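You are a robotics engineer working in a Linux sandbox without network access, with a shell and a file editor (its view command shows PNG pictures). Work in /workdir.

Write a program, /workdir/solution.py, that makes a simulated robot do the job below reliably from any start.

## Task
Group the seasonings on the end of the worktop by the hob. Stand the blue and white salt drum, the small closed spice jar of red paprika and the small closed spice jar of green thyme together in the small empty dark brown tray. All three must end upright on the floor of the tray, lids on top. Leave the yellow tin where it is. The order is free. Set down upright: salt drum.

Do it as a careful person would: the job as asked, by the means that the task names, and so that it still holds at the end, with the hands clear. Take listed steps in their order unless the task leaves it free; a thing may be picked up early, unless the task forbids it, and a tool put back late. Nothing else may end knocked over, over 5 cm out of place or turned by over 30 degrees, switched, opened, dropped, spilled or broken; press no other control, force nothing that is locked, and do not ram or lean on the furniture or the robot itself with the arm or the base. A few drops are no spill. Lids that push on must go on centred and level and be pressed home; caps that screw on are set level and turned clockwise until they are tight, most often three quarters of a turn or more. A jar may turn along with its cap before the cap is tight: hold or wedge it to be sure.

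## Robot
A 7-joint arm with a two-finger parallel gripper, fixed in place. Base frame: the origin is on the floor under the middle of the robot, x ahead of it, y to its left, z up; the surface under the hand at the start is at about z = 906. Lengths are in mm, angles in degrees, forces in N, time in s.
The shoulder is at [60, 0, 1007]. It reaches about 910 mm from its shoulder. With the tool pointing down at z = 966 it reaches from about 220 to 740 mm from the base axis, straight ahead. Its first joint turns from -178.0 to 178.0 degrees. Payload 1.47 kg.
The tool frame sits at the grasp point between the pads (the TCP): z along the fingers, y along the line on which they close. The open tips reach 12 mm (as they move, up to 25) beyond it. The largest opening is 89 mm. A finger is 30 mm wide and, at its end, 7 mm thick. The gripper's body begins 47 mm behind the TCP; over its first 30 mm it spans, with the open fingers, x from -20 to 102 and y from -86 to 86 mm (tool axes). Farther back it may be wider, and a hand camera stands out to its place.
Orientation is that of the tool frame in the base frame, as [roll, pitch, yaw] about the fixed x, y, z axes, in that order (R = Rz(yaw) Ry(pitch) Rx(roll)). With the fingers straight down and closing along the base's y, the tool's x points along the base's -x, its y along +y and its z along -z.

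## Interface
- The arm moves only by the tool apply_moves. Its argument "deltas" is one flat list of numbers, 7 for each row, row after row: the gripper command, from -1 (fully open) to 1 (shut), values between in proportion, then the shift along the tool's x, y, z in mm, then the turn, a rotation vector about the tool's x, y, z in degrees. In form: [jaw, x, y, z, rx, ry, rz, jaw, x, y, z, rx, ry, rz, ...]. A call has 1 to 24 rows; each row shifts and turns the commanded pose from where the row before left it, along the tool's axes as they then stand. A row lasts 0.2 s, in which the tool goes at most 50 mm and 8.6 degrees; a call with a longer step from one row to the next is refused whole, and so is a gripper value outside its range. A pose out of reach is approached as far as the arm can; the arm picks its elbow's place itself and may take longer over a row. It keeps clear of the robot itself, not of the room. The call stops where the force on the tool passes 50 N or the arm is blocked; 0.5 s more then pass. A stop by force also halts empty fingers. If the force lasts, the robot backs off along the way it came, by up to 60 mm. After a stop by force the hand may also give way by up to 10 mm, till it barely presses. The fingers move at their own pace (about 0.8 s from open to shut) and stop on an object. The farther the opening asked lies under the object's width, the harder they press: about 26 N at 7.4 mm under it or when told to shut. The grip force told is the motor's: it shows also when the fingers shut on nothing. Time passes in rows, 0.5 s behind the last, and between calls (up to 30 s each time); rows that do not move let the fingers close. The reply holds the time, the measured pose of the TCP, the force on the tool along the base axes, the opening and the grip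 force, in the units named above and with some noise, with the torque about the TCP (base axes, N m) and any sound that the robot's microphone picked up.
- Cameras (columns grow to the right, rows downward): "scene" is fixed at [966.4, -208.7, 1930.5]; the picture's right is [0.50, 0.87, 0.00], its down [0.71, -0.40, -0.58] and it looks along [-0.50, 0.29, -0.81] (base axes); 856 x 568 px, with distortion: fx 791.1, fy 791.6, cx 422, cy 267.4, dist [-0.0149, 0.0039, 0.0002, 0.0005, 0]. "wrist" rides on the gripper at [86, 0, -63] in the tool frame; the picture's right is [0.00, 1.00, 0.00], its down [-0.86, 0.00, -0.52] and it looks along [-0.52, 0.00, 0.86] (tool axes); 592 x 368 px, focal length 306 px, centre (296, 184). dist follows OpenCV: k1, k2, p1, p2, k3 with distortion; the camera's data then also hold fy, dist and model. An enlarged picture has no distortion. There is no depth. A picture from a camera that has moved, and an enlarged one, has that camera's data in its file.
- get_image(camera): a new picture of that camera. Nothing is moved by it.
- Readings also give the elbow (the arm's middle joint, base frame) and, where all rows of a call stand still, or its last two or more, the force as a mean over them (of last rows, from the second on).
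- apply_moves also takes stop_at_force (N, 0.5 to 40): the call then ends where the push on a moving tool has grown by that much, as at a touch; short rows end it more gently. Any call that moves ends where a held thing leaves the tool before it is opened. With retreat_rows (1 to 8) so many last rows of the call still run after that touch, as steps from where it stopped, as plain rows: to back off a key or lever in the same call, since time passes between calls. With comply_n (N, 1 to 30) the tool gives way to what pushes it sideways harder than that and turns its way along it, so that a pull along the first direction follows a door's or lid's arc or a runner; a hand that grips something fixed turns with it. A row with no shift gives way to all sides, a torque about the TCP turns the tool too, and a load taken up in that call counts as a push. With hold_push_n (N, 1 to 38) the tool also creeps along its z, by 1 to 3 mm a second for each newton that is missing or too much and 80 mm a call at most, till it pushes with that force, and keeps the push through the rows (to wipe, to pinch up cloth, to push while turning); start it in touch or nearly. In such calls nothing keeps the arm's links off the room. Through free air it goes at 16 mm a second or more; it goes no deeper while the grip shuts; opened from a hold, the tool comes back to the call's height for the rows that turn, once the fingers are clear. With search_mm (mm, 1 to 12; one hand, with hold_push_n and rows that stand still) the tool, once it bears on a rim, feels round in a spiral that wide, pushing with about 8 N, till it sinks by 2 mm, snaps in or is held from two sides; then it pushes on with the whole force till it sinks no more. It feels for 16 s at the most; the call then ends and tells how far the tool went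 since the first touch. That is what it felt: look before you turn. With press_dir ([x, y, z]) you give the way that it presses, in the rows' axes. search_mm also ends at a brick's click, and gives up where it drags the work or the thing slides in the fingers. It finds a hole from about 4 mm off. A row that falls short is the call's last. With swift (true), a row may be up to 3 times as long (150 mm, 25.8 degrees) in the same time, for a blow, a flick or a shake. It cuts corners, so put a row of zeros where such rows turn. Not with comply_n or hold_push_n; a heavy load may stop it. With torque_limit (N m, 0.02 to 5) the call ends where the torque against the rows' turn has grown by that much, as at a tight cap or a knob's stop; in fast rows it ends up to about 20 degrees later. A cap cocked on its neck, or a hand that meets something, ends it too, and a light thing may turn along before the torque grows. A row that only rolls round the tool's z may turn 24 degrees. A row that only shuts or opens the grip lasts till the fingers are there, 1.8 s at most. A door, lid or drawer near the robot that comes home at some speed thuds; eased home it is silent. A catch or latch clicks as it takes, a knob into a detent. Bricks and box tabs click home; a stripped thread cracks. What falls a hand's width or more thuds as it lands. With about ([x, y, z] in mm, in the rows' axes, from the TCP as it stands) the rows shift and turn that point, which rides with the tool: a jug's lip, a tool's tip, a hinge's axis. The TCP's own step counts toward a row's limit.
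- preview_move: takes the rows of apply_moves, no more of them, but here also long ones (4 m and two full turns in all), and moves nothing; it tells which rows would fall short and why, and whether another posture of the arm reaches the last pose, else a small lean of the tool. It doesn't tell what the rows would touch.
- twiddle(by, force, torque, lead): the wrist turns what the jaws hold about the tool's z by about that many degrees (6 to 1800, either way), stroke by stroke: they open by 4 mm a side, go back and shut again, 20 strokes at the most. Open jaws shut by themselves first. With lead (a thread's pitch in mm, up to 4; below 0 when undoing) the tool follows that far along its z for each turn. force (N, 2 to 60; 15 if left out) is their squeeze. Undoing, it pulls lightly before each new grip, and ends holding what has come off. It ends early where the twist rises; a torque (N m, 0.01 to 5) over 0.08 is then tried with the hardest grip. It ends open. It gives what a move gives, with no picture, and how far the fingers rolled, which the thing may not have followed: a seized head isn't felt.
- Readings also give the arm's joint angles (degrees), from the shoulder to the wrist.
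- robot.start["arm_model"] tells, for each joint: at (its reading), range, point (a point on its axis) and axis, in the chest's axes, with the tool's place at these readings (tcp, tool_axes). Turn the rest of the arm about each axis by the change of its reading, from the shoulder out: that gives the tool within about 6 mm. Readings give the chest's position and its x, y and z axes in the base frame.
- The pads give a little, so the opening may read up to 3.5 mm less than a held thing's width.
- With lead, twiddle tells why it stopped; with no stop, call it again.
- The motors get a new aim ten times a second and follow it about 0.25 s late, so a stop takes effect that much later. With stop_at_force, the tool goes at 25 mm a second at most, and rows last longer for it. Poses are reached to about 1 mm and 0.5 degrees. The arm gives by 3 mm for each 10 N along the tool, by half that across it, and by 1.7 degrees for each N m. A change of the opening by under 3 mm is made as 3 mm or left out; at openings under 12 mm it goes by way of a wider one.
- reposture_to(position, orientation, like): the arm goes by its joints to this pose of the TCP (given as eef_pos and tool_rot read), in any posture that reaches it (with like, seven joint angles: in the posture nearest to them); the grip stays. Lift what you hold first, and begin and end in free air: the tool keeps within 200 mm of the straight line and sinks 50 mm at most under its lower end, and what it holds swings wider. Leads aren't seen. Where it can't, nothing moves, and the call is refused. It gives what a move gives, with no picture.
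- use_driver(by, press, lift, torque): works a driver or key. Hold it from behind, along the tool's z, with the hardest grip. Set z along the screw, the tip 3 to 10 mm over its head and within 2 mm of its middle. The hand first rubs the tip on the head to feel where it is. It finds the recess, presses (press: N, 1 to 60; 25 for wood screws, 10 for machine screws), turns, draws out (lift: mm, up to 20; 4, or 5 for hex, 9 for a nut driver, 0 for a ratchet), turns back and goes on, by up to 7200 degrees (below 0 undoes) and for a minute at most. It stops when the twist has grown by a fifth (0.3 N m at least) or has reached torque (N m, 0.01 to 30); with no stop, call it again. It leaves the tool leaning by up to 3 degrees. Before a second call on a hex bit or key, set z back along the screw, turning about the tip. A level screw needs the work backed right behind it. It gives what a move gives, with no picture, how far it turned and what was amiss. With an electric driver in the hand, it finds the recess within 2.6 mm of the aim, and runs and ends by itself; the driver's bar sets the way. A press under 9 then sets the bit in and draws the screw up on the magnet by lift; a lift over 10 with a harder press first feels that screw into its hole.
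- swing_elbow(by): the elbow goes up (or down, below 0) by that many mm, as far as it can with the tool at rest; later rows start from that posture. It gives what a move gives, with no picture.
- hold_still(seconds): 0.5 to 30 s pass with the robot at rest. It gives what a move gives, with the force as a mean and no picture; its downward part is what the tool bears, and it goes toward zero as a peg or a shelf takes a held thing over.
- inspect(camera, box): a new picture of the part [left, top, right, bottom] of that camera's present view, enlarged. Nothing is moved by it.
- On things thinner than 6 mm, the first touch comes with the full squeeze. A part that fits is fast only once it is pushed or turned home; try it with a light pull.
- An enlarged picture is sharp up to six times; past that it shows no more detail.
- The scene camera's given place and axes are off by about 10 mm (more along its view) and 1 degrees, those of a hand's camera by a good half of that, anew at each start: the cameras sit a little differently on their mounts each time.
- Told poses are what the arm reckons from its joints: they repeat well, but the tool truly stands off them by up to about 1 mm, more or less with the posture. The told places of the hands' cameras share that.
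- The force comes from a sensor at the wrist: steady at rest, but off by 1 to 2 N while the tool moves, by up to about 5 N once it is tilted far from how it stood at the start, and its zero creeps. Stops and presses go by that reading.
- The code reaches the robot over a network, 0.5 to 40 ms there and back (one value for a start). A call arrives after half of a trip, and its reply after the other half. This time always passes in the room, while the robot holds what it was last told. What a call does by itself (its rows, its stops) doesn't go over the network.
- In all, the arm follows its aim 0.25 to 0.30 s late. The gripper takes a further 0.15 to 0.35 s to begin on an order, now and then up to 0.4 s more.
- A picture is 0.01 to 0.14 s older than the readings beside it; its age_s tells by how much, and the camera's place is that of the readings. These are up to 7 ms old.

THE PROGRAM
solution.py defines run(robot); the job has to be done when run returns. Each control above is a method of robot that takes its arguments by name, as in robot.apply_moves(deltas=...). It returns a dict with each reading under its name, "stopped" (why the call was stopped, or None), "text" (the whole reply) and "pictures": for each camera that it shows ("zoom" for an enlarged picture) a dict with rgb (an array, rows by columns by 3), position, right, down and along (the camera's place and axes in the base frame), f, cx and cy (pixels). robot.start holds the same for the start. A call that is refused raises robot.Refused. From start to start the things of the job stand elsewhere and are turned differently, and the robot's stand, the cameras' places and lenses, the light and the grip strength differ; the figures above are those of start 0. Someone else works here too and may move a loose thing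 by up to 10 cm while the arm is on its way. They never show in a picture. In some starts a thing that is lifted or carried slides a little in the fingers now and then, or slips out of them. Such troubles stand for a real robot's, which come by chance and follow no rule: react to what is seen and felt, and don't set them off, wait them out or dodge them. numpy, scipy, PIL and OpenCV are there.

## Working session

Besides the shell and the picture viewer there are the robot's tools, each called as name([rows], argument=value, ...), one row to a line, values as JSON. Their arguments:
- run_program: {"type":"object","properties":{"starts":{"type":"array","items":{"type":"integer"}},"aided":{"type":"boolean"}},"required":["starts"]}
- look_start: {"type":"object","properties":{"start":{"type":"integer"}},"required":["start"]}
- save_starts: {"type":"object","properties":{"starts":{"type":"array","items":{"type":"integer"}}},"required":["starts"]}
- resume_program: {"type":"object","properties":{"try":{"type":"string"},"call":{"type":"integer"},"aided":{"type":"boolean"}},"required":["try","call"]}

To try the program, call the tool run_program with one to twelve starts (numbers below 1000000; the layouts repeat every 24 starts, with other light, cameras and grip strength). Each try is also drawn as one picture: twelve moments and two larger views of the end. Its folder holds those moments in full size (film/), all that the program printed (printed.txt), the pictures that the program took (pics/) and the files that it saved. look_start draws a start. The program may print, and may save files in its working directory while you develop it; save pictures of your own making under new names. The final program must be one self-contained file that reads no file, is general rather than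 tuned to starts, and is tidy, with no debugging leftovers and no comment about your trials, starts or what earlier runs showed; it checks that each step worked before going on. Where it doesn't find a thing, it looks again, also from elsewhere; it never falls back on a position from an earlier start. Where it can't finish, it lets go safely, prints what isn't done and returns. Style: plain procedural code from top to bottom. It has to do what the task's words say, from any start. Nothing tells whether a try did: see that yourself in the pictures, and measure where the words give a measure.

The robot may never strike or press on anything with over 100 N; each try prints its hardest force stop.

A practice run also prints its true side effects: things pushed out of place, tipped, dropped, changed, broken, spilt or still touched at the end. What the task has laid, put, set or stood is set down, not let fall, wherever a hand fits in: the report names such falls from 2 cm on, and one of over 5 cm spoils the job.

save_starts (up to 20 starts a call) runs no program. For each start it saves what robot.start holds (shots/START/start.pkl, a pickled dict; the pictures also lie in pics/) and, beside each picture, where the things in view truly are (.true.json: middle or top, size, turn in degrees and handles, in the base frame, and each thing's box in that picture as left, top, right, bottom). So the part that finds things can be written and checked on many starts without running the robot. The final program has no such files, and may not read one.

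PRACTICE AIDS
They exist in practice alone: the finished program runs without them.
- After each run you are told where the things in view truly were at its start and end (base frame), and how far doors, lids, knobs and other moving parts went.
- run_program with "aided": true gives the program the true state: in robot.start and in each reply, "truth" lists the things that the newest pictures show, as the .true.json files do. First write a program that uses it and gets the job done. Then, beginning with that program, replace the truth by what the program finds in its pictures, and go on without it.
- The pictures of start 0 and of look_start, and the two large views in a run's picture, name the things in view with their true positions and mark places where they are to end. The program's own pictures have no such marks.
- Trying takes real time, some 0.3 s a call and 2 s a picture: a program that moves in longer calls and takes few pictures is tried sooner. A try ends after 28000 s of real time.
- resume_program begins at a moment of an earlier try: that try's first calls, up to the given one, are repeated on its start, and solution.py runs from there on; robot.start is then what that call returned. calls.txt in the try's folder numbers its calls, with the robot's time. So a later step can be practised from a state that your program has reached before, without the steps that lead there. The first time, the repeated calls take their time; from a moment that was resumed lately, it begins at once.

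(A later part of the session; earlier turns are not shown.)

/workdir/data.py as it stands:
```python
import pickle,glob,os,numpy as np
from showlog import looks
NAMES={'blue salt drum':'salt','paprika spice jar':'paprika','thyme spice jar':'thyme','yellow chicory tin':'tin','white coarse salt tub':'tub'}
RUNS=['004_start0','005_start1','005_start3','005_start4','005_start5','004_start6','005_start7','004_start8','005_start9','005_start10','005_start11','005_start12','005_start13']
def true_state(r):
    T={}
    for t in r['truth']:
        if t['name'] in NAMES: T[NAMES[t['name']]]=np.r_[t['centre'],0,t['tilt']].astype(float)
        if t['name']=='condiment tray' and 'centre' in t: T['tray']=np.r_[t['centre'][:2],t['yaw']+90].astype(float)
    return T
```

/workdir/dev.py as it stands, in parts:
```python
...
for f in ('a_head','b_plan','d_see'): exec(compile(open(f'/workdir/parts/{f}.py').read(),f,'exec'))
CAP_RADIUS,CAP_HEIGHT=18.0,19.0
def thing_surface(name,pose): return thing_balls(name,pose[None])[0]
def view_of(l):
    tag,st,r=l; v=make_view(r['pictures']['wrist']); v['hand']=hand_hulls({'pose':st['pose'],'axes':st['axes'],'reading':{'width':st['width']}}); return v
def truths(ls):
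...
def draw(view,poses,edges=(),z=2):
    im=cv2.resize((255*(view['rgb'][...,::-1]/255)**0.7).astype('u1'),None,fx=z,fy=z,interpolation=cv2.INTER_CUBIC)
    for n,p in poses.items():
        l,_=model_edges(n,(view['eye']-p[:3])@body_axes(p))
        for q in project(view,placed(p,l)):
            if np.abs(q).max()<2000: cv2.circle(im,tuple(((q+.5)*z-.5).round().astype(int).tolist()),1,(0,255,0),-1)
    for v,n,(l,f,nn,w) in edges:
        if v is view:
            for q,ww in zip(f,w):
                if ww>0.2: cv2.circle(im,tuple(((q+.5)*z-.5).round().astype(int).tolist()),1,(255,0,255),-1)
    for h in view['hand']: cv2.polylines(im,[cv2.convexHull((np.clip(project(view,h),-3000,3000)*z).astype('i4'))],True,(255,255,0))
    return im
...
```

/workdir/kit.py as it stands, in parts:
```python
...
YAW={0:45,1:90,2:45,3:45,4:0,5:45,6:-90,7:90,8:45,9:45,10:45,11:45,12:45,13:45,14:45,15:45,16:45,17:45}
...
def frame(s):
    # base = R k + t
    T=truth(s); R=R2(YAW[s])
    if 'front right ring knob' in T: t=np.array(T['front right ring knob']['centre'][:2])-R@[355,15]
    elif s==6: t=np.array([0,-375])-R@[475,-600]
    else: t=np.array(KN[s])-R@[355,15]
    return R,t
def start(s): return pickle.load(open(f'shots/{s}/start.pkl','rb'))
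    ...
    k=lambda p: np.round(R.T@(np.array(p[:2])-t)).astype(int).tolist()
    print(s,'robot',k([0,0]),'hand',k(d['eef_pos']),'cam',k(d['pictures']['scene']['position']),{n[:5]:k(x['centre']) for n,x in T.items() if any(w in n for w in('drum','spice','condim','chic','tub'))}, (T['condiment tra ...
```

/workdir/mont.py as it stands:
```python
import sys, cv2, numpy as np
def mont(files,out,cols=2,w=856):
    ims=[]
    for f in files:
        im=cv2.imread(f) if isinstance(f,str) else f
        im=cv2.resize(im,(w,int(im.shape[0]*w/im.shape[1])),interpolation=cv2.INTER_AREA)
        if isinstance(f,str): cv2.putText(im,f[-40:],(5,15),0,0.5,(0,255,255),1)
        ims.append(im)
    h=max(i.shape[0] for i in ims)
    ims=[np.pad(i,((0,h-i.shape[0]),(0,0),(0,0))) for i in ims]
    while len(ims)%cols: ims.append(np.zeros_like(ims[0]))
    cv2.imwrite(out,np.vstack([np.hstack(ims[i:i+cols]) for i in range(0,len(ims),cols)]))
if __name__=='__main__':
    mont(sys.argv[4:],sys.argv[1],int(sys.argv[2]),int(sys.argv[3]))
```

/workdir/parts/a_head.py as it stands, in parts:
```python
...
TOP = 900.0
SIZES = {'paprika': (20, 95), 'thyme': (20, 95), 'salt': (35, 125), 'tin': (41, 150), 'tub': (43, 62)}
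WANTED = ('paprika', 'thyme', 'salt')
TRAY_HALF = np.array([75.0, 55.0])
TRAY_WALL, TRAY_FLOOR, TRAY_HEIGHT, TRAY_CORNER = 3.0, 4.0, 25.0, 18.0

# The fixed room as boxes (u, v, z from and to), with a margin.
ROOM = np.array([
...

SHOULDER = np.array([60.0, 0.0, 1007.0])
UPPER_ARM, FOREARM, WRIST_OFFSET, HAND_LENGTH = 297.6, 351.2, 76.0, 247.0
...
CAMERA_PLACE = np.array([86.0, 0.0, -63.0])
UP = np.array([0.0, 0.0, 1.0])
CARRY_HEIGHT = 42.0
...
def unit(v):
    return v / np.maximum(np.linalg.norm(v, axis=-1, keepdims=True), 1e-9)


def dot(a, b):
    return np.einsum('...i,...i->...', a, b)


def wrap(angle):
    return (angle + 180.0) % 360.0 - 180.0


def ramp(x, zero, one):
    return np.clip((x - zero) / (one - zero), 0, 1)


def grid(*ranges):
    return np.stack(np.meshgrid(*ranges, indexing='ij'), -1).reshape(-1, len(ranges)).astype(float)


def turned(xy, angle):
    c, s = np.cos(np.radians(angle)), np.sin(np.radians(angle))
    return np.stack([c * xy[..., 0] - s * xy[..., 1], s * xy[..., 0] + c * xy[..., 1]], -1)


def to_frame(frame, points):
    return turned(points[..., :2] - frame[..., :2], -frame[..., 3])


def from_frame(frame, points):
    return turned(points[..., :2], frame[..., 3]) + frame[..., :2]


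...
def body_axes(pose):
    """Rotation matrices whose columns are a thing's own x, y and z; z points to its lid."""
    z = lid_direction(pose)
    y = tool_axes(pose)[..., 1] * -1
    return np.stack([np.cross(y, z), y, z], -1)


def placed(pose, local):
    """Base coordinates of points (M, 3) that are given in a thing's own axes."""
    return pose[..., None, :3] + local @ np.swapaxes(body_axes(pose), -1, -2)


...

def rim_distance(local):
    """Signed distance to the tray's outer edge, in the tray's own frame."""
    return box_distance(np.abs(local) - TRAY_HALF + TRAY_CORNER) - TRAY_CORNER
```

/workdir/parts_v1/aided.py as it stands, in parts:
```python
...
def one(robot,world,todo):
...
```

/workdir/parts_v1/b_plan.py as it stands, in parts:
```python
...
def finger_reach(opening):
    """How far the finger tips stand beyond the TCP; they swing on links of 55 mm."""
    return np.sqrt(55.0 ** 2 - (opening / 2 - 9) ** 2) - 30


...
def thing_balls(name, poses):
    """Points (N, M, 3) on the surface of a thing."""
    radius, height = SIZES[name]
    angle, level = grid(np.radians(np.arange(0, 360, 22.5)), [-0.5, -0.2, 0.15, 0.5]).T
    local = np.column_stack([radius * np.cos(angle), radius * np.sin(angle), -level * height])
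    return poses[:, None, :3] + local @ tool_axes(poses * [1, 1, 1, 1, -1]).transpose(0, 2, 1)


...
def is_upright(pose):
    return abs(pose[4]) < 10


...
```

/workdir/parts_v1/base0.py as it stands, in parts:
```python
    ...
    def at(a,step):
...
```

View /workdir/tmp/a.png

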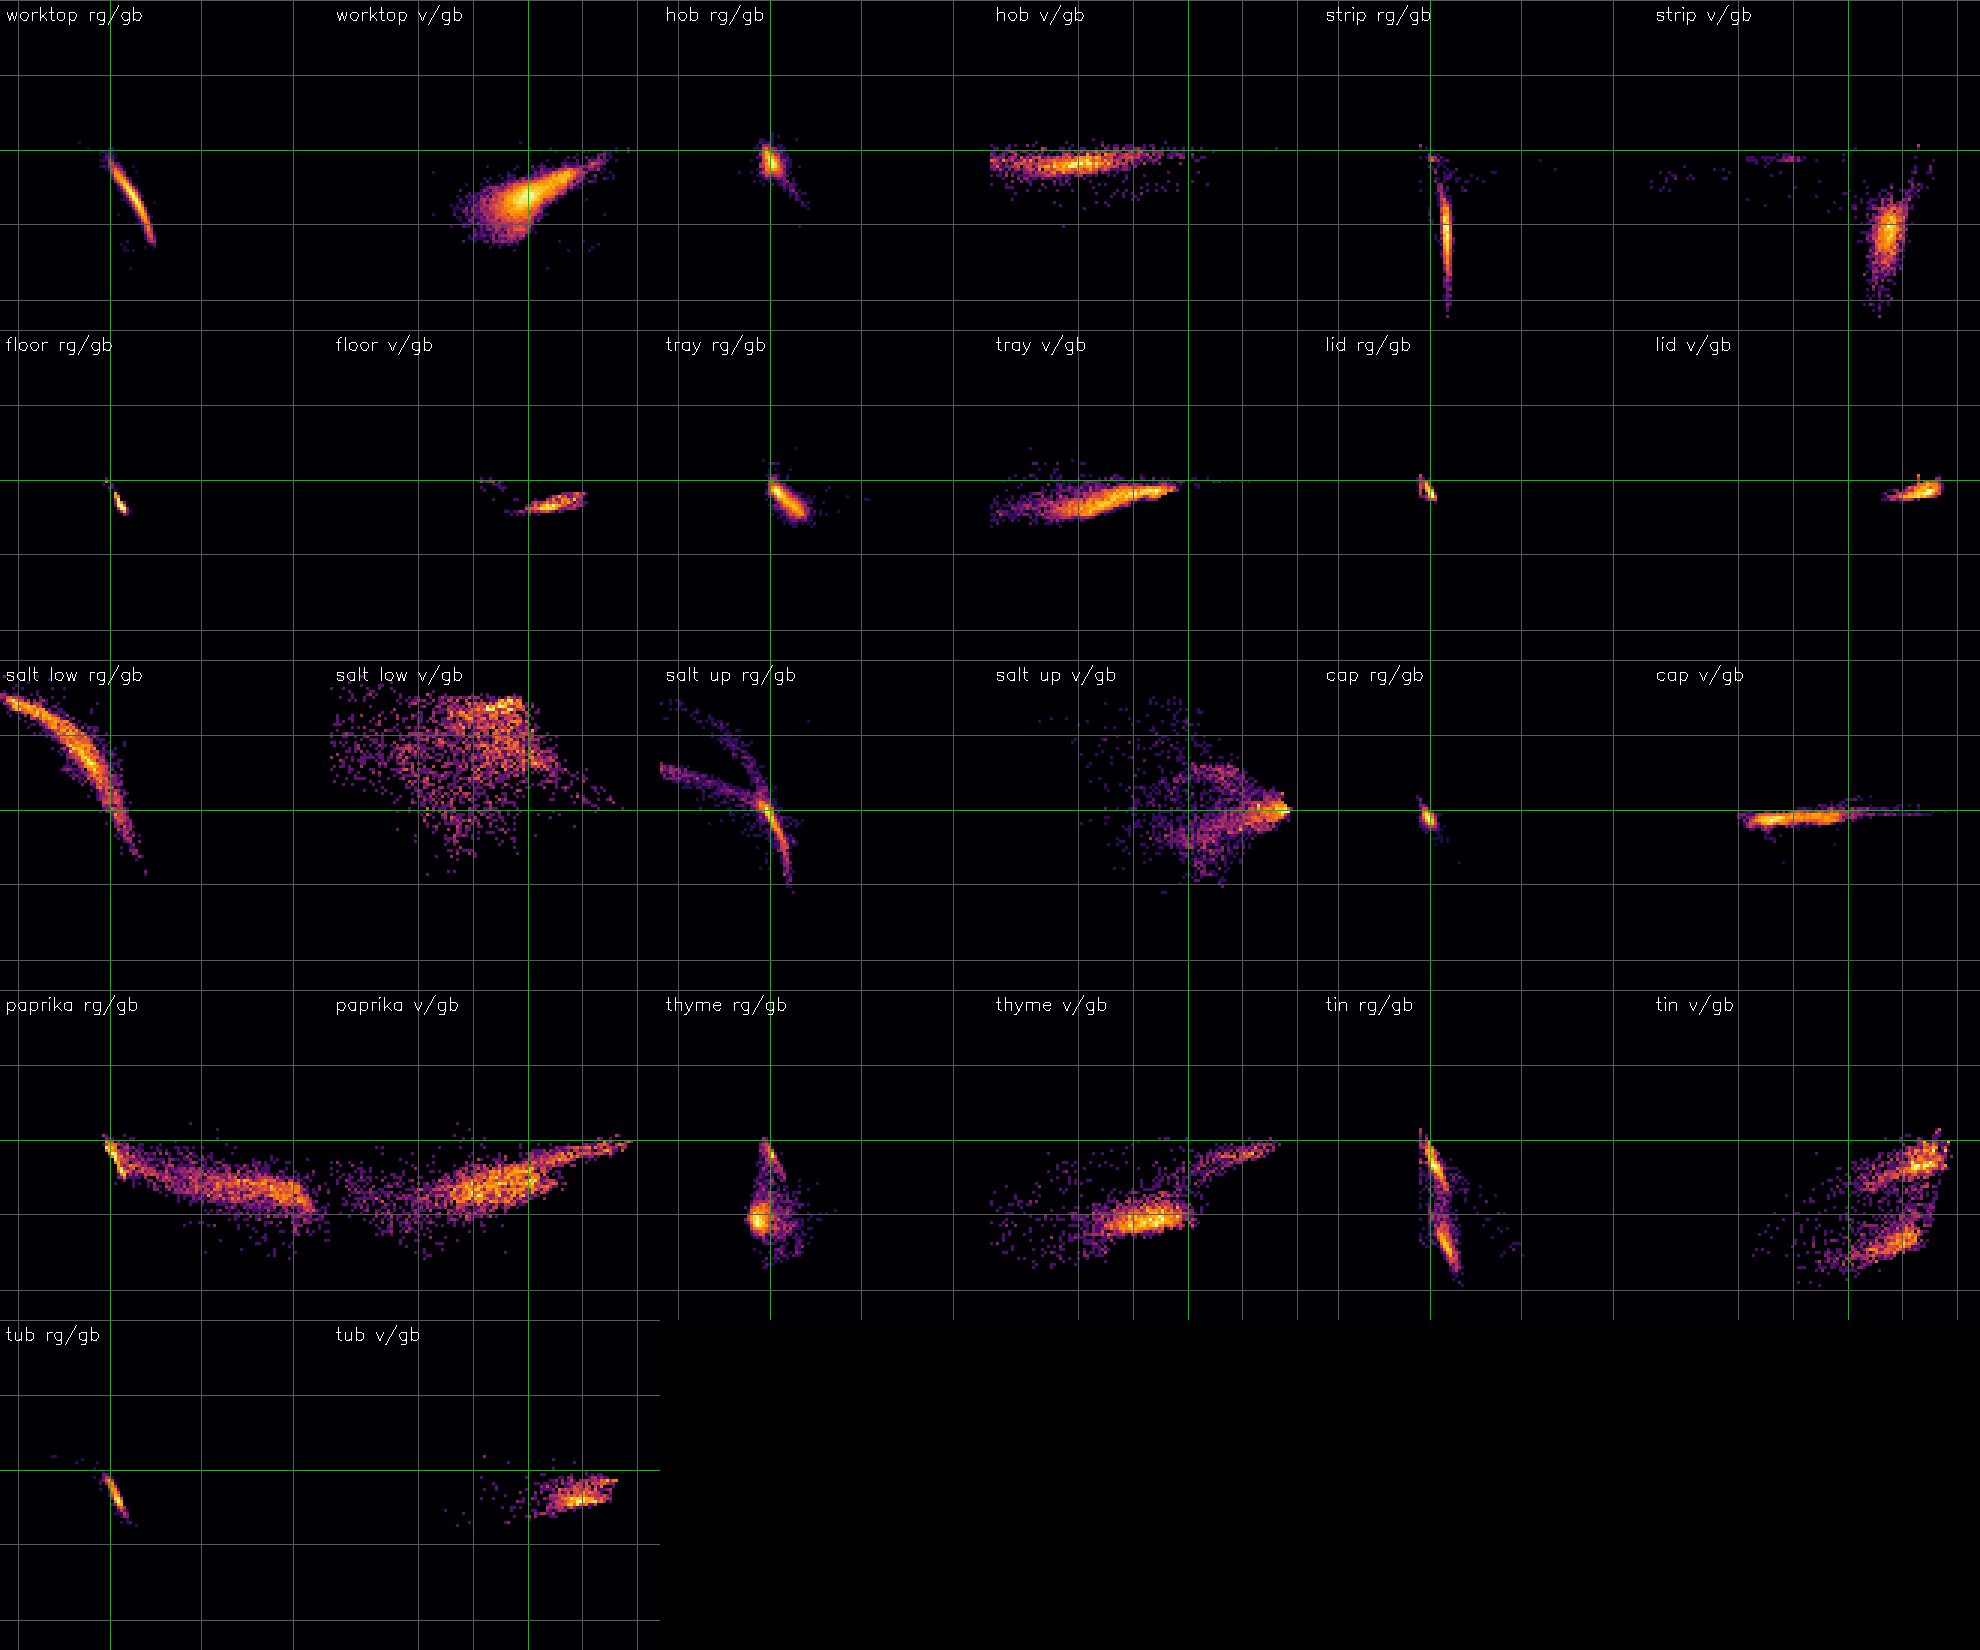

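```bash
cd /workdir && cat > parts/d_see.py <<'E'
# ---------------------------------------------------------------- pictures

def make_view(picture):
    """A picture with its camera's data."""
    return {'rgb': picture['rgb'].astype('f4'), 'eye': np.array(picture['position'], float),
            'axes': np.column_stack([picture[key] for key in ('right', 'down', 'along')]),
            'focal': picture['f'], 'centre': np.array([picture['cx'], picture['cy']]) - 0.5,
            'bend': picture.get('dist', [0])[0], 'mount': np.zeros(6), 'fingers': []}


def project(view, points, mount=None):
    """Pixels of points. The mount is the camera's shift and turn from where it is said to be."""
    mount = view['mount'] if mount is None else mount
    local = (points - view['eye'] - view['axes'] @ mount[:3]) @ (view['axes'] @ cv2.Rodrigues(np.radians(mount[3:]))[0])
    xy = local[..., :2] / np.maximum(local[..., 2:], 1)
    if view['bend']:
        xy = xy * (1 + view['bend'] * np.minimum(dot(xy, xy), 2)[..., None])
    return view['centre'] + view['focal'] * xy


def sample(image, pixels):
    """Values of an image at pixels (N, M, 2); zero outside of it."""
    return cv2.remap(image, np.clip(pixels, -9, 9999).astype('f4'), None, cv2.INTER_LINEAR)


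def finger_hulls(world):
    """Points round each finger, where the hand now is."""
    half, tip = world['reading']['width'] / 2, finger_reach(world['reading']['width'])
    finger = np.vstack([grid([-16, 16], [half - 1, half + 9], [tip + 1]),
                        grid([-16, 16], [half - 3, half + 22], [tip - 45])])
    return [world['pose'][:3] + (finger * [1, side, 1]) @ world['axes'].T for side in (-1, 1)]


def open_pixels(view, things):
    """Mask of the pixels that neither the fingers nor the given things cover."""
    mask = np.ones(view['rgb'].shape[:2], 'u1')
    for hull in view['fingers'] + [placed(pose, thing_surface(name)) for name, pose in things.items()]:
        if ((hull - view['eye']) @ view['axes'][:, 2]).max() > 0:
            cv2.fillConvexPoly(mask, cv2.convexHull(np.clip(project(view, hull), -9000, 9000).astype('i4')), 0)
    return cv2.erode(mask, np.ones((7, 7)), borderValue=0).astype('f4')


def in_front(view, name, pose, things):
    """Those of the things that may hide the named one."""
    def distance(at):
        return np.linalg.norm((at[:3] - view['eye'])[:2])
    return {other: at for other, at in things.items()
            if other != name and other in SIZES and (name not in SIZES or distance(at) < distance(pose))}


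def tints(rgb):
    """Logarithms of red over green, of green over blue and of brightness."""
    logs = np.log(np.concatenate([rgb, rgb.mean(-1, keepdims=True)], -1) + 8)
    return np.stack([logs[..., 0] - logs[..., 1], logs[..., 1] - logs[..., 2], logs[..., 3]], -1)


def worktop_tint(views, worktop=None):
    """The worktop's colour in a camera's pictures; it stands in for a white balance."""
    if worktop is None:
        seen = np.vstack([tints(view['rgb'][2::4, 2::4]).reshape(-1, 3) for view in views])
    else:
        spots = placed(worktop, grid(np.arange(30, 650, 10), np.arange(10, 360, 10), [0]))[:, None]
        seen = np.vstack([tints(sample(view['rgb'], project(view, spots)))[:, 0] for view in views])
    red, yellow, light = seen.T
    tan = (red > 0.07) & (red < 0.32) & (yellow > 0.24 - 0.1 * (worktop is not None)) & (yellow < 0.62) & (light > 3.8)
    return np.median(seen[tan], axis=0) if tan.sum() > 50 else WORKTOP_TINT


def sort_colours(view, tint):
    """Give a view maps of how well each pixel fits each colour."""
    seen = tints(cv2.GaussianBlur(view['rgb'], (0, 0), 0.8)) - tint + WORKTOP_TINT * [1, 1, 0]
    red, yellow, light = np.moveaxis(seen.astype('f4'), -1, 0)
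    lime = 0.4 * yellow - red
    dull = ramp(yellow, -0.15, -0.05) * ramp(red, 0.35, 0.22)
    view['colours'] = {
        'red': ramp(red, 0.24, 0.42),
        'green': ramp(lime, 0.05, 0.14) * ramp(yellow, 0.2, 0.33) * ramp(light, 0.3, 0.05),
        'yellow': ramp(lime, 0.04, 0.11) * ramp(yellow, 0.34, 0.48) * ramp(light, -0.25, 0.1),
        'blue': ramp(yellow, 0.03, -0.15),
        'white': ramp(light, 0.15, 0.5) * ramp(yellow, 0.42, 0.28),
        'grey': dull * ramp(yellow, 0.22, 0.13) * ramp(red, 0.1, 0.04) * ramp(light, 0.45, 0.15),
        'dark': dull * ramp(yellow + 0.35 * light, 0.17, 0.03),
        'tan': ramp(yellow + 0.25 * light, 0.1, 0.22) * ramp(np.abs(lime), 0.12, 0.06) * ramp(light, 0.6, 0.35),
    }


# ---------------------------------------------------------------- finding things by their colours

def find_worktop(views):
    """The worktop's frame, and by how much it beats the best guess that is turned otherwise."""
    x, y = np.meshgrid(*[np.arange(-1500, 1500, 5.0)] * 2)
    total = 0
    for view in views:
        layers = np.dstack([*(view['colours'][key] for key in ('tan', 'dark', 'yellow')), np.ones_like(view['rgb'][..., 0])])
        pixels = project(view, np.dstack([x, y, np.full(x.shape, TOP)]))
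        total = total + sample(layers * open_pixels(view, {})[..., None], pixels)
    plan = total[..., :3] / np.maximum(total[..., 3:], 1)
    plan[..., 2] = cv2.morphologyEx(plan[..., 2], cv2.MORPH_TOPHAT, np.ones((7, 7)))

    def best_place(angle, step, plan):
        u, v = np.meshgrid(*[np.arange(-1300, 1500, step)] * 2)
        pattern = np.zeros((int(1080 / step), int(900 / step), 3), 'f4')
        for corners, weights in WORKTOP_ZONES:
            u0, u1, v0, v1 = np.round((np.array(corners) + 120) / step).astype(int)
            pattern[v0:v1, u0:u1] += weights
        seen = sample(plan, (turned(np.dstack([u, v]), angle) + 1500) / 5)
        score = cv2.matchTemplate(seen, pattern, cv2.TM_CCORR) * (step / 100) ** 2
        origin = np.dstack([u, v])[:score.shape[0], :score.shape[1]] + 120 - step / 2
        score[(np.linalg.norm(origin + [250, 200], axis=-1) > 950) | (origin < 0).all(-1)] = -np.inf
        return score.max(), angle, turned(origin.reshape(-1, 2)[score.argmax()], angle)

    blurred = cv2.GaussianBlur(plan, (0, 0), 1.0)
    guesses = sorted((best_place(angle, 10.0, blurred) for angle in range(0, 360, 3)), key=lambda g: -g[0])
    rival = next(guess for guess in guesses if abs(wrap(guess[1] - guesses[0][1])) > 20)
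    _, angle, origin = max((best_place(guesses[0][1] + turn, 5.0, plan) for turn in range(-2, 3)), key=lambda g: g[0])
    return np.r_[origin, TOP, angle, 0], guesses[0][0] - rival[0]


def colour_parts(name):
    """A thing's two parts: points and their normals in its own axes, and the colours that they may have."""
    if name == 'tray':
        spots = grid(np.linspace(-1, 1, 7), np.linspace(-1, 1, 5))
        border = spots[np.abs(spots).max(1) == 1]
        parts = [np.c_[xy, np.full(len(xy), level)] for xy, level in
                 ((spots * (TRAY_HALF - 8), TRAY_HEIGHT - 5), (border * (TRAY_HALF + 10), 10))]
        return [(points, 0 * points + UP, colours) for points, colours in zip(parts, COLOURS[name][1:])]
    (radius, height), (band, lid_colours, body_colours) = SIZES[name], COLOURS[name]
    top = CAP_RADIUS if name in JARS else radius
    out = np.c_[turned(np.array([1.0, 0]), np.arange(0, 360, 30)), np.zeros(12)]
    lid = np.vstack([out * (top - 2.5), out[::2] * top / 2]) + UP * height / 2
    upper = np.vstack([out * top + UP * (level - height / 2) for level in np.arange(height - 9, band + 8, -22)] or [out[:0]])
    body = np.vstack([out * radius + UP * (level - height / 2) for level in np.linspace(5, band, 4)])
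    return [(np.vstack([lid, upper]), np.vstack([0 * lid + UP, unit(upper * [1, 1, 0])]), lid_colours),
            (body, unit(body * [1, 1, 0]), body_colours)]


def colour_match(views, masks, name, poses):
    """How well each pose shows a thing's colours, from 0 to 1."""
    match = 1
    for points, normals, colours in colour_parts(name):
        points, normals = placed(poses, points), normals @ np.swapaxes(body_axes(poses), -1, -2)
        hits, seen = 0.35 * 3, 3
        for view, mask in zip(views, masks):
            fit = np.minimum(sum(share * view['colours'][key] for key, share in colours.items()), 1)
            values = sample(np.dstack([fit * mask, mask]), project(view, points))
            facing = np.maximum(dot(normals, unit(view['eye'] - points)), 0)
            hits, seen = hits + dot(facing, values[..., 0]), seen + dot(facing, values[..., 1])
        match = match * hits / seen
    return np.sqrt(match)


def best_match(views, masks, name, poses):
    """The best of the poses, improved on a finer grid, and its match."""
    match = np.concatenate([colour_match(views, masks, name, part) for part in np.array_split(poses, len(poses) // 4000 + 1)])
    pose = poses[match.argmax()]
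    turns = [0] if name in SIZES and is_upright(pose) else np.arange(-12, 13, 3)
    poses = pose + grid(np.arange(-9, 10, 1.5), np.arange(-9, 10, 1.5), [0], turns, [0])
    match = colour_match(views, masks, name, poses)
    weights = np.exp((match - match.max()) / 0.01)
    return weights @ poses / weights.sum(), match.max()


def resting_poses(world, name, lying=False):
    """Poses all over the end of the worktop, the tray's floor included."""
    step, headings = (12, range(0, 180, 15)) if name == 'tray' else (12, range(0, 360, 20)) if lying else (8, [0])
    edge = 45 if name == 'tray' else 0
    poses = grid(np.arange(edge, 660 - edge, step), np.arange(edge, 390 - 1.3 * edge, step), [TOP], headings, [90 * lying])
    poses[:, :2] = from_frame(world['worktop'], poses)
    if name != 'tray':
        poses[:, 2] += SIZES[name][0] if lying else SIZES[name][1] / 2
        if world['tray'] is not None:
            poses[:, 2] += TRAY_FLOOR * (rim_distance(to_frame(world['tray'], poses)) < 0)
    return poses


# ---------------------------------------------------------------- fitting outlines to edges

def cylinder_edges(radius, low, high, eye, ends):
    """Points and directions of the edges that a cylinder shows to an eye, in its own axes."""
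    out = np.c_[turned(np.array([1.0, 0]), np.arange(0, 360, 12)), np.zeros(30)]
    faces = out @ eye > radius
    points, ways = [], []
    for level, shows, bevel in ((low, eye[2] < low, 1.3 * (radius > CAP_RADIUS)), (high, eye[2] > high, 0))[:ends]:
        points += list(((radius - bevel) * out + level * UP)[faces != shows])
        ways += list(np.cross(UP, out)[faces != shows])
    if np.hypot(*eye[:2]) > radius + 0.1 * abs(eye[2]):
        for side, level in grid([-1, 1], np.arange(low + 4, high, 10)):
            angle = np.arctan2(eye[1], eye[0]) + side * np.arccos(radius / np.hypot(*eye[:2]))
            points.append([radius * np.cos(angle), radius * np.sin(angle), level])
            ways.append(UP)
    elif ends == 1:
        return [], []
    return points, ways


def model_edges(name, eye):
    """Points and directions of the edges that a thing, the tray or the worktop shows to an eye."""
    points, ways = [], []
    if name == 'worktop':
        for a, b in WORKTOP_EDGES:
            count = int(np.linalg.norm(b - a) / 25)
            points += list(np.linspace(a, b, count))
            ways += [unit(b - a)] * count
    elif name == 'tray':
        for angle, share in grid([0, 90, 180, 270], np.linspace(-0.95, 0.95, 12)):
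            out = np.r_[turned(np.array([1.0, 0]), angle), 0]
            way = np.cross(UP, out)
            rim = out * np.r_[TRAY_HALF, 0] + share * way * np.r_[TRAY_HALF - TRAY_CORNER, 0] + TRAY_HEIGHT * UP
            foot = rim - 4 * out - (TRAY_HEIGHT - 2) * UP
            if dot(np.cross(way, rim - foot), eye - rim) < 0:
                points.append(rim)
                ways.append(way)
    else:
        radius, height = SIZES[name]
        points, ways = cylinder_edges(radius, -height / 2, height / 2 - 27 * (name in JARS), eye, 2 - (name in JARS))
        if name in JARS:
            cap = cylinder_edges(CAP_RADIUS, height / 2 - CAP_HEIGHT, height / 2, eye, 2)
            points, ways = points + cap[0], ways + cap[1]
    return np.reshape(points, (-1, 3)), np.reshape(ways, (-1, 3))


def find_edges(view, name, pose, things, reach):
    """The model's points in sight, and for each the best edge within reach: pixel, normal and weight."""
    local, ways = model_edges(name, (view['eye'] - pose[:3]) @ body_axes(pose))
    points = placed(pose, local)
    pixels = project(view, points)
    shown = sample(open_pixels(view, in_front(view, name, pose, things)), np.vstack([pixels, [0, 0]])[:, None])[:-1, 0] > 0.99
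    if not shown.any():
        return local[:0], pixels[:0], pixels[:0], np.zeros(0)
    local, ways, points, pixels = local[shown], ways[shown], points[shown], pixels[shown]
    along = unit(project(view, placed(pose, local + ways)) - pixels)
    normals = along[:, ::-1] * [1, -1]
    scale = view['focal'] / np.linalg.norm(points - view['eye'], axis=1, keepdims=True)
    span = np.clip(reach * scale, 1.5, 24)
    steps = np.arange(-np.ceil(span.max()) - 2, np.ceil(span.max()) + 2.1, 0.5)
    lines = pixels[:, None] + steps[:, None] * normals[:, None]
    colours = np.mean([sample(view['rgb'], lines + k * along[:, None]) for k in (-2, -1, 0, 1, 2)], axis=0)
    change = (colours[:, 4:] - colours[:, :-4]) / ((colours[:, 4:] + colours[:, :-4]).mean(-1, keepdims=True) / 2 + 25)
    strength = np.hypot(change.mean(-1), 3 * change.std(-1))
    before, here, after, steps = strength[:, :-2], strength[:, 1:-1], strength[:, 2:], steps[3:-3]
    inside = sample(np.ones_like(view['rgb'][..., 0]), lines)
    peaks = (here >= np.maximum(before, after)) & (np.abs(steps) <= span) & (inside[:, 6:] * inside[:, :-6] > 0.99)
    best = np.arange(len(local)), (peaks * np.sqrt(here) * np.exp(-0.5 * (steps / span) ** 2)).argmax(1)
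    a, b, c = before[best], here[best], after[best]
    offset = steps[best[1]] + 0.25 * np.clip((c - a) / np.maximum(2 * b - a - c, 1e-6), -1, 1)
    return local, pixels + offset[:, None] * normals, normals / np.maximum(scale, 1), peaks[best] * ramp(b, 0.05, 0.3)


def freedoms(name, pose):
    """The ways in which the pose of a thing at rest may be wrong, each by a likely amount."""
    ways = np.diag([10.0, 10, 0, 6, 0])
    return ways[:2] if name in SIZES and is_upright(pose) else ways[[0, 1, 3]]


def fit_edges(views, poses, things, reaches, calibrate=False, ways=None):
    """Shift the poses, and the camera's mount if asked, till the outlines lie on the edges."""
    first = dict(poses)
    ways = ways or {name: freedoms(name, pose) for name, pose in poses.items()}
    cuts = np.cumsum([len(ways[name]) for name in first])

    def unpack(x):
        *steps, mount = np.split(x, cuts)
        return {name: first[name] + step @ ways[name] for name, step in zip(first, steps)}, mount * MOUNT_SPREAD if calibrate else None

    def misses(x):
        now, mount = unpack(x)
        return np.concatenate([0.5 * x] + [weight * dot(project(view, placed(now[name], local), mount) - pixels, normals)
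                                           for view, name, (local, pixels, normals, weight) in edges])

    x = np.r_[np.zeros(cuts[-1]), (views[0]['mount'] / MOUNT_SPREAD)[:6 * calibrate]]
    for reach in reaches:
        edges = [(view, name, find_edges(view, name, pose, {**things, **poses}, reach))
                 for view in views for name, pose in poses.items()]
        x = least_squares(misses, x, loss='cauchy', f_scale=reach / 4, max_nfev=10).x
        poses, mount = unpack(x)
        for view in views if calibrate else ():
            view['mount'] = mount
    return poses


def edge_support(views, name, pose, things):
    """How many points of an outline are in sight, and the share of them that lie on an edge."""
    weights = np.concatenate([find_edges(view, name, pose, things, 1.6)[3] for view in views])
    return len(weights), weights.sum() / max(len(weights), 1)
E
python3 - <<'E'
s=open('/workdir/parts/a_head.py').read()
a=s.index("# The fixed room as boxes"); b=s.index("SHOULDER = ")
s=s[:a]+'''# For each thing: the height of its lower part, the colours above that and the colours below.
COLOURS = {
    'salt': (32, {'white': 1, 'blue': 1}, {'blue': 1, 'white': 0.2}),
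    'tin': (135, {'white': 1}, {'yellow': 1, 'white': 0.3}),
    'tub': (54, {'white': 1}, {'white': 1}),
    'paprika': (66, {'grey': 1}, {'red': 1, 'white': 0.3}),
    'thyme': (66, {'grey': 1}, {'green': 1, 'white': 0.3}),
    'tray': (0, {'dark': 1}, {'tan': 1, 'yellow': 1, 'white': 0.7, 'dark': 0.2}),
}
WORKTOP_TINT = np.array([0.14, 0.32, 4.7])

# The fixed room as boxes (u, v, z from and to), with a margin.
ROOM = np.array([
    [[0, 900], [0, 2000], [0, TOP - 3]],        # worktop
    [[30, 540], [369, 950], [0, 907]],          # hob
    [[82, 445], [383, 430], [0, 936]],          # knobs
    [[45, 520], [440, 950], [0, 955]],          # pan supports
    [[90, 230], [445, 615], [0, 1150]],         # coffee pot
    [[664, 900], [-900, 2000], [0, 2500]],      # wall
    [[330, 900], [-235, 200], [1400, 2500]],    # wall cupboard
    [[205, 900], [200, 2000], [1550, 2500]],    # headroom over the hob
    [[355, 900], [-900, -115], [0, 2500]],      # things that stand and hang beyond the end
], float)

# Zones (u, v from and to) that tell the worktop from above, with weights for tan, dark and thin yellow.
WORKTOP_ZONES = [
    ((20, 670, 0, 370), (1, -0.2, 0)),          # the free end
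    ((30, 540, 370, 950), (-1, 0.6, 0)),        # hob
    ((540, 670, 370, 950), (0.5, -0.5, 0)),     # behind the hob
    ((0, 20, 0, 380), (0, 0, 25)),              # strip on the front edge
    ((-110, 0, -110, 950), (-0.7, 0, -1)),      # in front
    ((0, 670, -110, 0), (-0.7, 0, -1)),         # beyond the end
    ((670, 770, -110, 950), (-0.7, -0.3, 0)),   # wall
]
WORKTOP_EDGES = np.array([
    [[30, -1, 0], [650, -1, 0]], [[0, 10, 0], [0, 600, 0]], [[670, 10, 0], [670, 600, 0]],
    [[40, 370, 5], [530, 370, 5]], [[31, 380, 5], [31, 600, 5]],
], float)

'''+s[b:]
s=s.replace("WANTED = ('paprika', 'thyme', 'salt')\n","WANTED = ('paprika', 'thyme', 'salt')\nJARS = ('paprika', 'thyme')\nCAP_RADIUS, CAP_HEIGHT = 17.6, 19.0\n")
s=s.replace("UP = np.array","MOUNT_SPREAD = np.array([5, 5, 9, 0.5, 0.5, 0.5])\nUP = np.array")
s=s.replace('''def rim_distance(''','''def thing_surface(name):
    """Points on the side of a thing, in its own axes."""
    radius, height = SIZES[name]
    angle, level = grid(np.arange(0, 360, 22.5), [-0.5, -0.2, 0.15, 0.5]).T
    return np.c_[turned(np.array([radius, 0.0]), angle), level * height]


def rim_distance(''')
open('/workdir/parts/a_head.py','w').write(s)
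s=open('/workdir/dev.py').read()
s=s.replace("CAP_RADIUS,CAP_HEIGHT=18.0,19.0\n","").replace("def thing_surface(name,pose): return thing_balls(name,pose[None])[0]\n","").replace("v['hand']=hand_hulls","v['fingers']=finger_hulls").replace("view['hand']","view['fingers']")
s+='''
np.set_printoptions(suppress=True,linewidth=220)
def shot_worktop(s):
    R,t=kit.frame(s%24); return np.r_[R@[250,-390]+t,TOP,kit.YAW[s%24],0]
'''
open('/workdir/dev.py','w').write(s)
E
cat > t8.py <<'E'
from dev import *
for s in list(range(18))+list(range(24,42)):
    W=shot_worktop(s); d=kit.start(s); out=[]
    sc=make_view(d['pictures']['scene']); wr=make_view(d['pictures']['wrist'])
    wr['fingers']=finger_hulls({'pose':np.array(d['eef_pos']),'axes':Rotation.from_euler('xyz',d['tool_rot'],degrees=True).as_matrix(),'reading':d})
    for v in (sc,wr): sort_colours(v,worktop_tint([v]))
    t0=time.time()
    for V in ([sc],[sc,wr]):
        F,m=find_worktop(V); e=to_frame(W,from_frame(F,np.array([250.,200])))-[250,200]
        out.append((round(float(m),1),int(wrap(F[3]-W[3])),e.round().tolist()))
    print(s,out,worktop_tint([sc]).round(2),worktop_tint([sc],W).round(2),worktop_tint([wr]).round(2),worktop_tint([wr],W).round(2),round(time.time()-t0,1))
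E
python3 t8.py
```

```text
0 [(12.8, -1, [18.0, -3.0]), (12.1, -1, [18.0, -3.0])] [0.13 0.33 4.37] [0.14 0.35 4.34] [0.16 0.36 4.67] [0.16 0.37 4.69] 2.1
1 [(18.9, 0, [3.0, -22.0]), (15.9, 0, [3.0, -22.0])] [0.12 0.36 4.54] [0.13 0.37 4.53] [0.12 0.28 4.91] [0.12 0.27 4.94] 2.5
2 [(14.9, 0, [3.0, -28.0]), (12.9, 0, [-2.0, -28.0])] [0.16 0.32 4.55] [0.15 0.3  4.56] [0.13 0.33 4.63] [0.13 0.32 4.64] 2.7
3 [(19.6, 1, [-7.0, -3.0]), (13.1, 0, [-7.0, -3.0])] [0.16 0.32 4.47] [0.16 0.31 4.46] [0.13 0.32 4.57] [0.14 0.31 4.56] 2.6
4 [(12.9, 0, [12.0, -42.0]), (13.6, 0, [12.0, -42.0])] [0.17 0.32 4.32] [0.17 0.31 4.36] [0.14 0.33 4.74] [0.14 0.32 4.77] 2.4
5 [(19.3, 1, [-13.0, -14.0]), (10.9, 1, [-13.0, -14.0])] [0.17 0.33 4.45] [0.18 0.35 4.44] [0.13 0.33 4.69] [0.13 0.33 4.7 ] 2.5
6 [(8.6, 0, [-2.0, 17.0]), (8.7, 2, [-2.0, 2.0])] [0.17 0.33 4.33] [0.16 0.3  4.45] [0.16 0.33 4.58] [0.15 0.31 4.54] 2.5
7 [(11.1, 0, [-12.0, 2.0]), (10.3, 0, [-7.0, 8.0])] [0.14 0.33 4.43] [0.14 0.34 4.42] [0.11 0.29 4.83] [0.1  0.28 4.82] 2.7
8 [(8.2, -1, [-6.0, -3.0]), (12.0, -1, [-6.0, -3.0])] [0.14 0.31 4.61] [0.16 0.35 4.59] [0.15 0.37 4.58] [0.17 0.37 4.61] 2.5
9 [(5.7, 0, [-3.0, -62.0]), (4.8, 0, [-8.0, -57.0])] [0.13 0.29 4.48] [0.15 0.37 4.41] [0.12 0.29 4.7 ] [0.18 0.4  4.62] 2.2
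10 [(11.5, 0, [-8.0, -3.0]), (9.8, 1, [-3.0, -8.0])] [0.12 0.33 4.3 ] [0.12 0.32 4.29] [0.17 0.37 4.51] [0.16 0.33 4.54] 2.5
11 [(9.7, 1, [-8.0, 2.0]), (9.6, 1, [-3.0, -7.0])] [0.16 0.3  4.76] [0.16 0.31 4.7 ] [0.18 0.33 4.99] [0.19 0.33 4.99] 2.6
12 [(2.3, -1, [23.0, -34.0]), (0.9, -1, [18.0, -34.0])] [0.16 0.31 4.41] [0.19 0.4  4.39] [0.17 0.34 4.69] [0.17 0.36 4.72] 2.7
13 [(14.3, 1, [-12.0, -28.0]), (14.8, 0, [-7.0, -23.0])] [0.16 0.32 4.75] [0.16 0.33 4.76] [0.16 0.32 4.76] [0.18 0.33 4.79] 2.3
14 [(15.9, 1, [3.0, -32.0]), (11.2, 1, [3.0, -32.0])] [0.14 0.31 4.53] [0.14 0.32 4.54] [0.14 0.32 4.81] [0.15 0.33 4.82] 2.5
15 [(15.7, -1, [-2.0, 8.0]), (13.9, -1, [-2.0, 13.0])] [0.14 0.34 4.39] [0.13 0.32 4.36] [0.15 0.38 4.69] [0.15 0.34 4.69] 2.6
16 [(1.6, 0, [-8.0, -3.0]), (4.0, 0, [-8.0, -3.0])] [0.14 0.34 4.36] [0.14 0.33 4.35] [0.13 0.33 4.64] [0.13 0.32 4.63] 2.6
17 [(11.0, 0, [-8.0, -3.0]), (11.5, 0, [-8.0, -3.0])] [0.18 0.32 4.28] [0.18 0.32 4.3 ] [0.18 0.39 4.74] [0.15 0.3  4.79] 2.5
24 [(19.7, -1, [8.0, -22.0]), (16.4, -1, [3.0, -22.0])] [0.2  0.33 4.54] [0.2  0.33 4.53] [0.14 0.34 4.91] [0.14 0.25 4.86] 2.5
25 [(8.7, 3, [-27.0, -3.0]), (5.9, 3, [-27.0, -3.0])] [0.17 0.34 4.11] [0.17 0.35 4.07] [0.12 0.27 4.99] [0.17 0.36 5.02] 2.5
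26 [(1.3, 174, [-496.0, -90.0]), (0.9, -2, [-7.0, -2.0])] [0.15 0.33 4.48] [0.15 0.31 4.51] [0.21 0.34 4.62] [0.23 0.35 4.62] 2.6
27 [(11.6, 0, [-17.0, -33.0]), (16.3, 0, [-17.0, -28.0])] [0.13 0.35 4.35] [0.14 0.37 4.29] [0.14 0.3  5.08] [0.17 0.36 4.97] 2.5
28 [(13.2, -2, [16.0, -1.0]), (12.6, -1, [14.0, -2.0])] [0.12 0.33 4.09] [0.12 0.33 4.05] [0.11 0.33 4.5 ] [0.12 0.35 4.47] 2.5
29 [(20.0, -1, [-2.0, -7.0]), (19.6, -1, [-2.0, -2.0])] [0.16 0.33 4.5 ] [0.17 0.36 4.49] [0.19 0.37 4.69] [0.21 0.38 4.7 ] 2.6
30 [(12.3, 0, [8.0, -3.0]), (10.5, 0, [8.0, -3.0])] [0.13 0.34 4.62] [0.14 0.34 4.65] [0.13 0.33 4.74] [0.13 0.33 4.71] 2.7
31 [(16.1, 0, [-17.0, -22.0]), (12.6, -1, [-16.0, -21.0])] [0.16 0.33 4.39] [0.17 0.36 4.39] [0.14 0.35 4.69] [0.15 0.35 4.65] 2.6
32 [(2.1, 1, [7.0, -2.0]), (2.0, 1, [2.0, -2.0])] [0.16 0.28 4.67] [0.17 0.34 4.43] [0.14 0.3  4.66] [0.16 0.3  4.79] 2.5
33 [(11.2, 0, [2.0, -27.0]), (10.4, 0, [2.0, -27.0])] [0.18 0.33 4.59] [0.18 0.35 4.61] [0.16 0.37 4.39] [0.16 0.34 4.41] 2.5
34 [(13.7, -1, [4.0, 22.0]), (12.5, -2, [-1.0, 3.0])] [0.18 0.31 4.54] [0.18 0.32 4.54] [0.17 0.34 4.74] [0.18 0.34 4.73] 2.6
35 [(2.3, 2, [11.0, 13.0]), (3.4, -2, [-0.0, 1.0])] [0.15 0.34 4.25] [0.16 0.36 4.22] [0.12 0.34 4.36] [0.12 0.33 4.36] 2.6
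36 [(14.7, 0, [-12.0, -18.0]), (14.2, 0, [-7.0, -18.0])] [0.17 0.35 4.23] [0.18 0.37 4.25] [0.19 0.4  4.6 ] [0.18 0.34 4.68] 2.2
37 [(17.6, -1, [-1.0, -3.0]), (15.1, -1, [-1.0, 2.0])] [0.16 0.33 4.55] [0.14 0.29 4.55] [0.15 0.35 4.7 ] [0.13 0.3  4.74] 2.5
38 [(11.9, 1, [-23.0, 2.0]), (5.7, 3, [-2.0, -2.0])] [0.19 0.33 4.49] [0.2  0.35 4.47] [0.19 0.32 4.62] [0.2  0.32 4.63] 2.7
39 [(16.9, -1, [-27.0, 3.0]), (14.9, -1, [-27.0, -2.0])] [0.17 0.35 4.61] [0.18 0.37 4.59] [0.14 0.31 4.75] [0.13 0.26 4.76] 2.6
40 [(1.1, -8, [-282.0, 48.0]), (3.9, 1, [-4.0, 12.0])] [0.13 0.33 4.66] [0.15 0.35 4.63] [0.12 0.31 4.97] [0.15 0.36 4.94] 2.4
41 [(14.1, 0, [2.0, -8.0]), (14.8, 0, [7.0, -8.0])] [0.11 0.34 4.44] [0.12 0.36 4.45] [0.16 0.36 4.78] [0.14 0.33 4.8 ] 2.4
```

```bash
cd /workdir && python3 - <<'E'
from dev import *
ims=[]
for s in (26,40,12,32,35,16):
    d=kit.start(s); sc=make_view(d['pictures']['scene']); sort_colours(sc,worktop_tint([sc])); c=sc['colours']
    ims.append(draw(sc,{'worktop':shot_worktop(s)},z=1)); ims.append((255*np.dstack([c['dark'],c['tan']*.6+c['yellow']*.4,c['yellow']])).astype('u1'))
mont(ims,'tmp/a.png',4,480)
E
```

```text
(no output)
```

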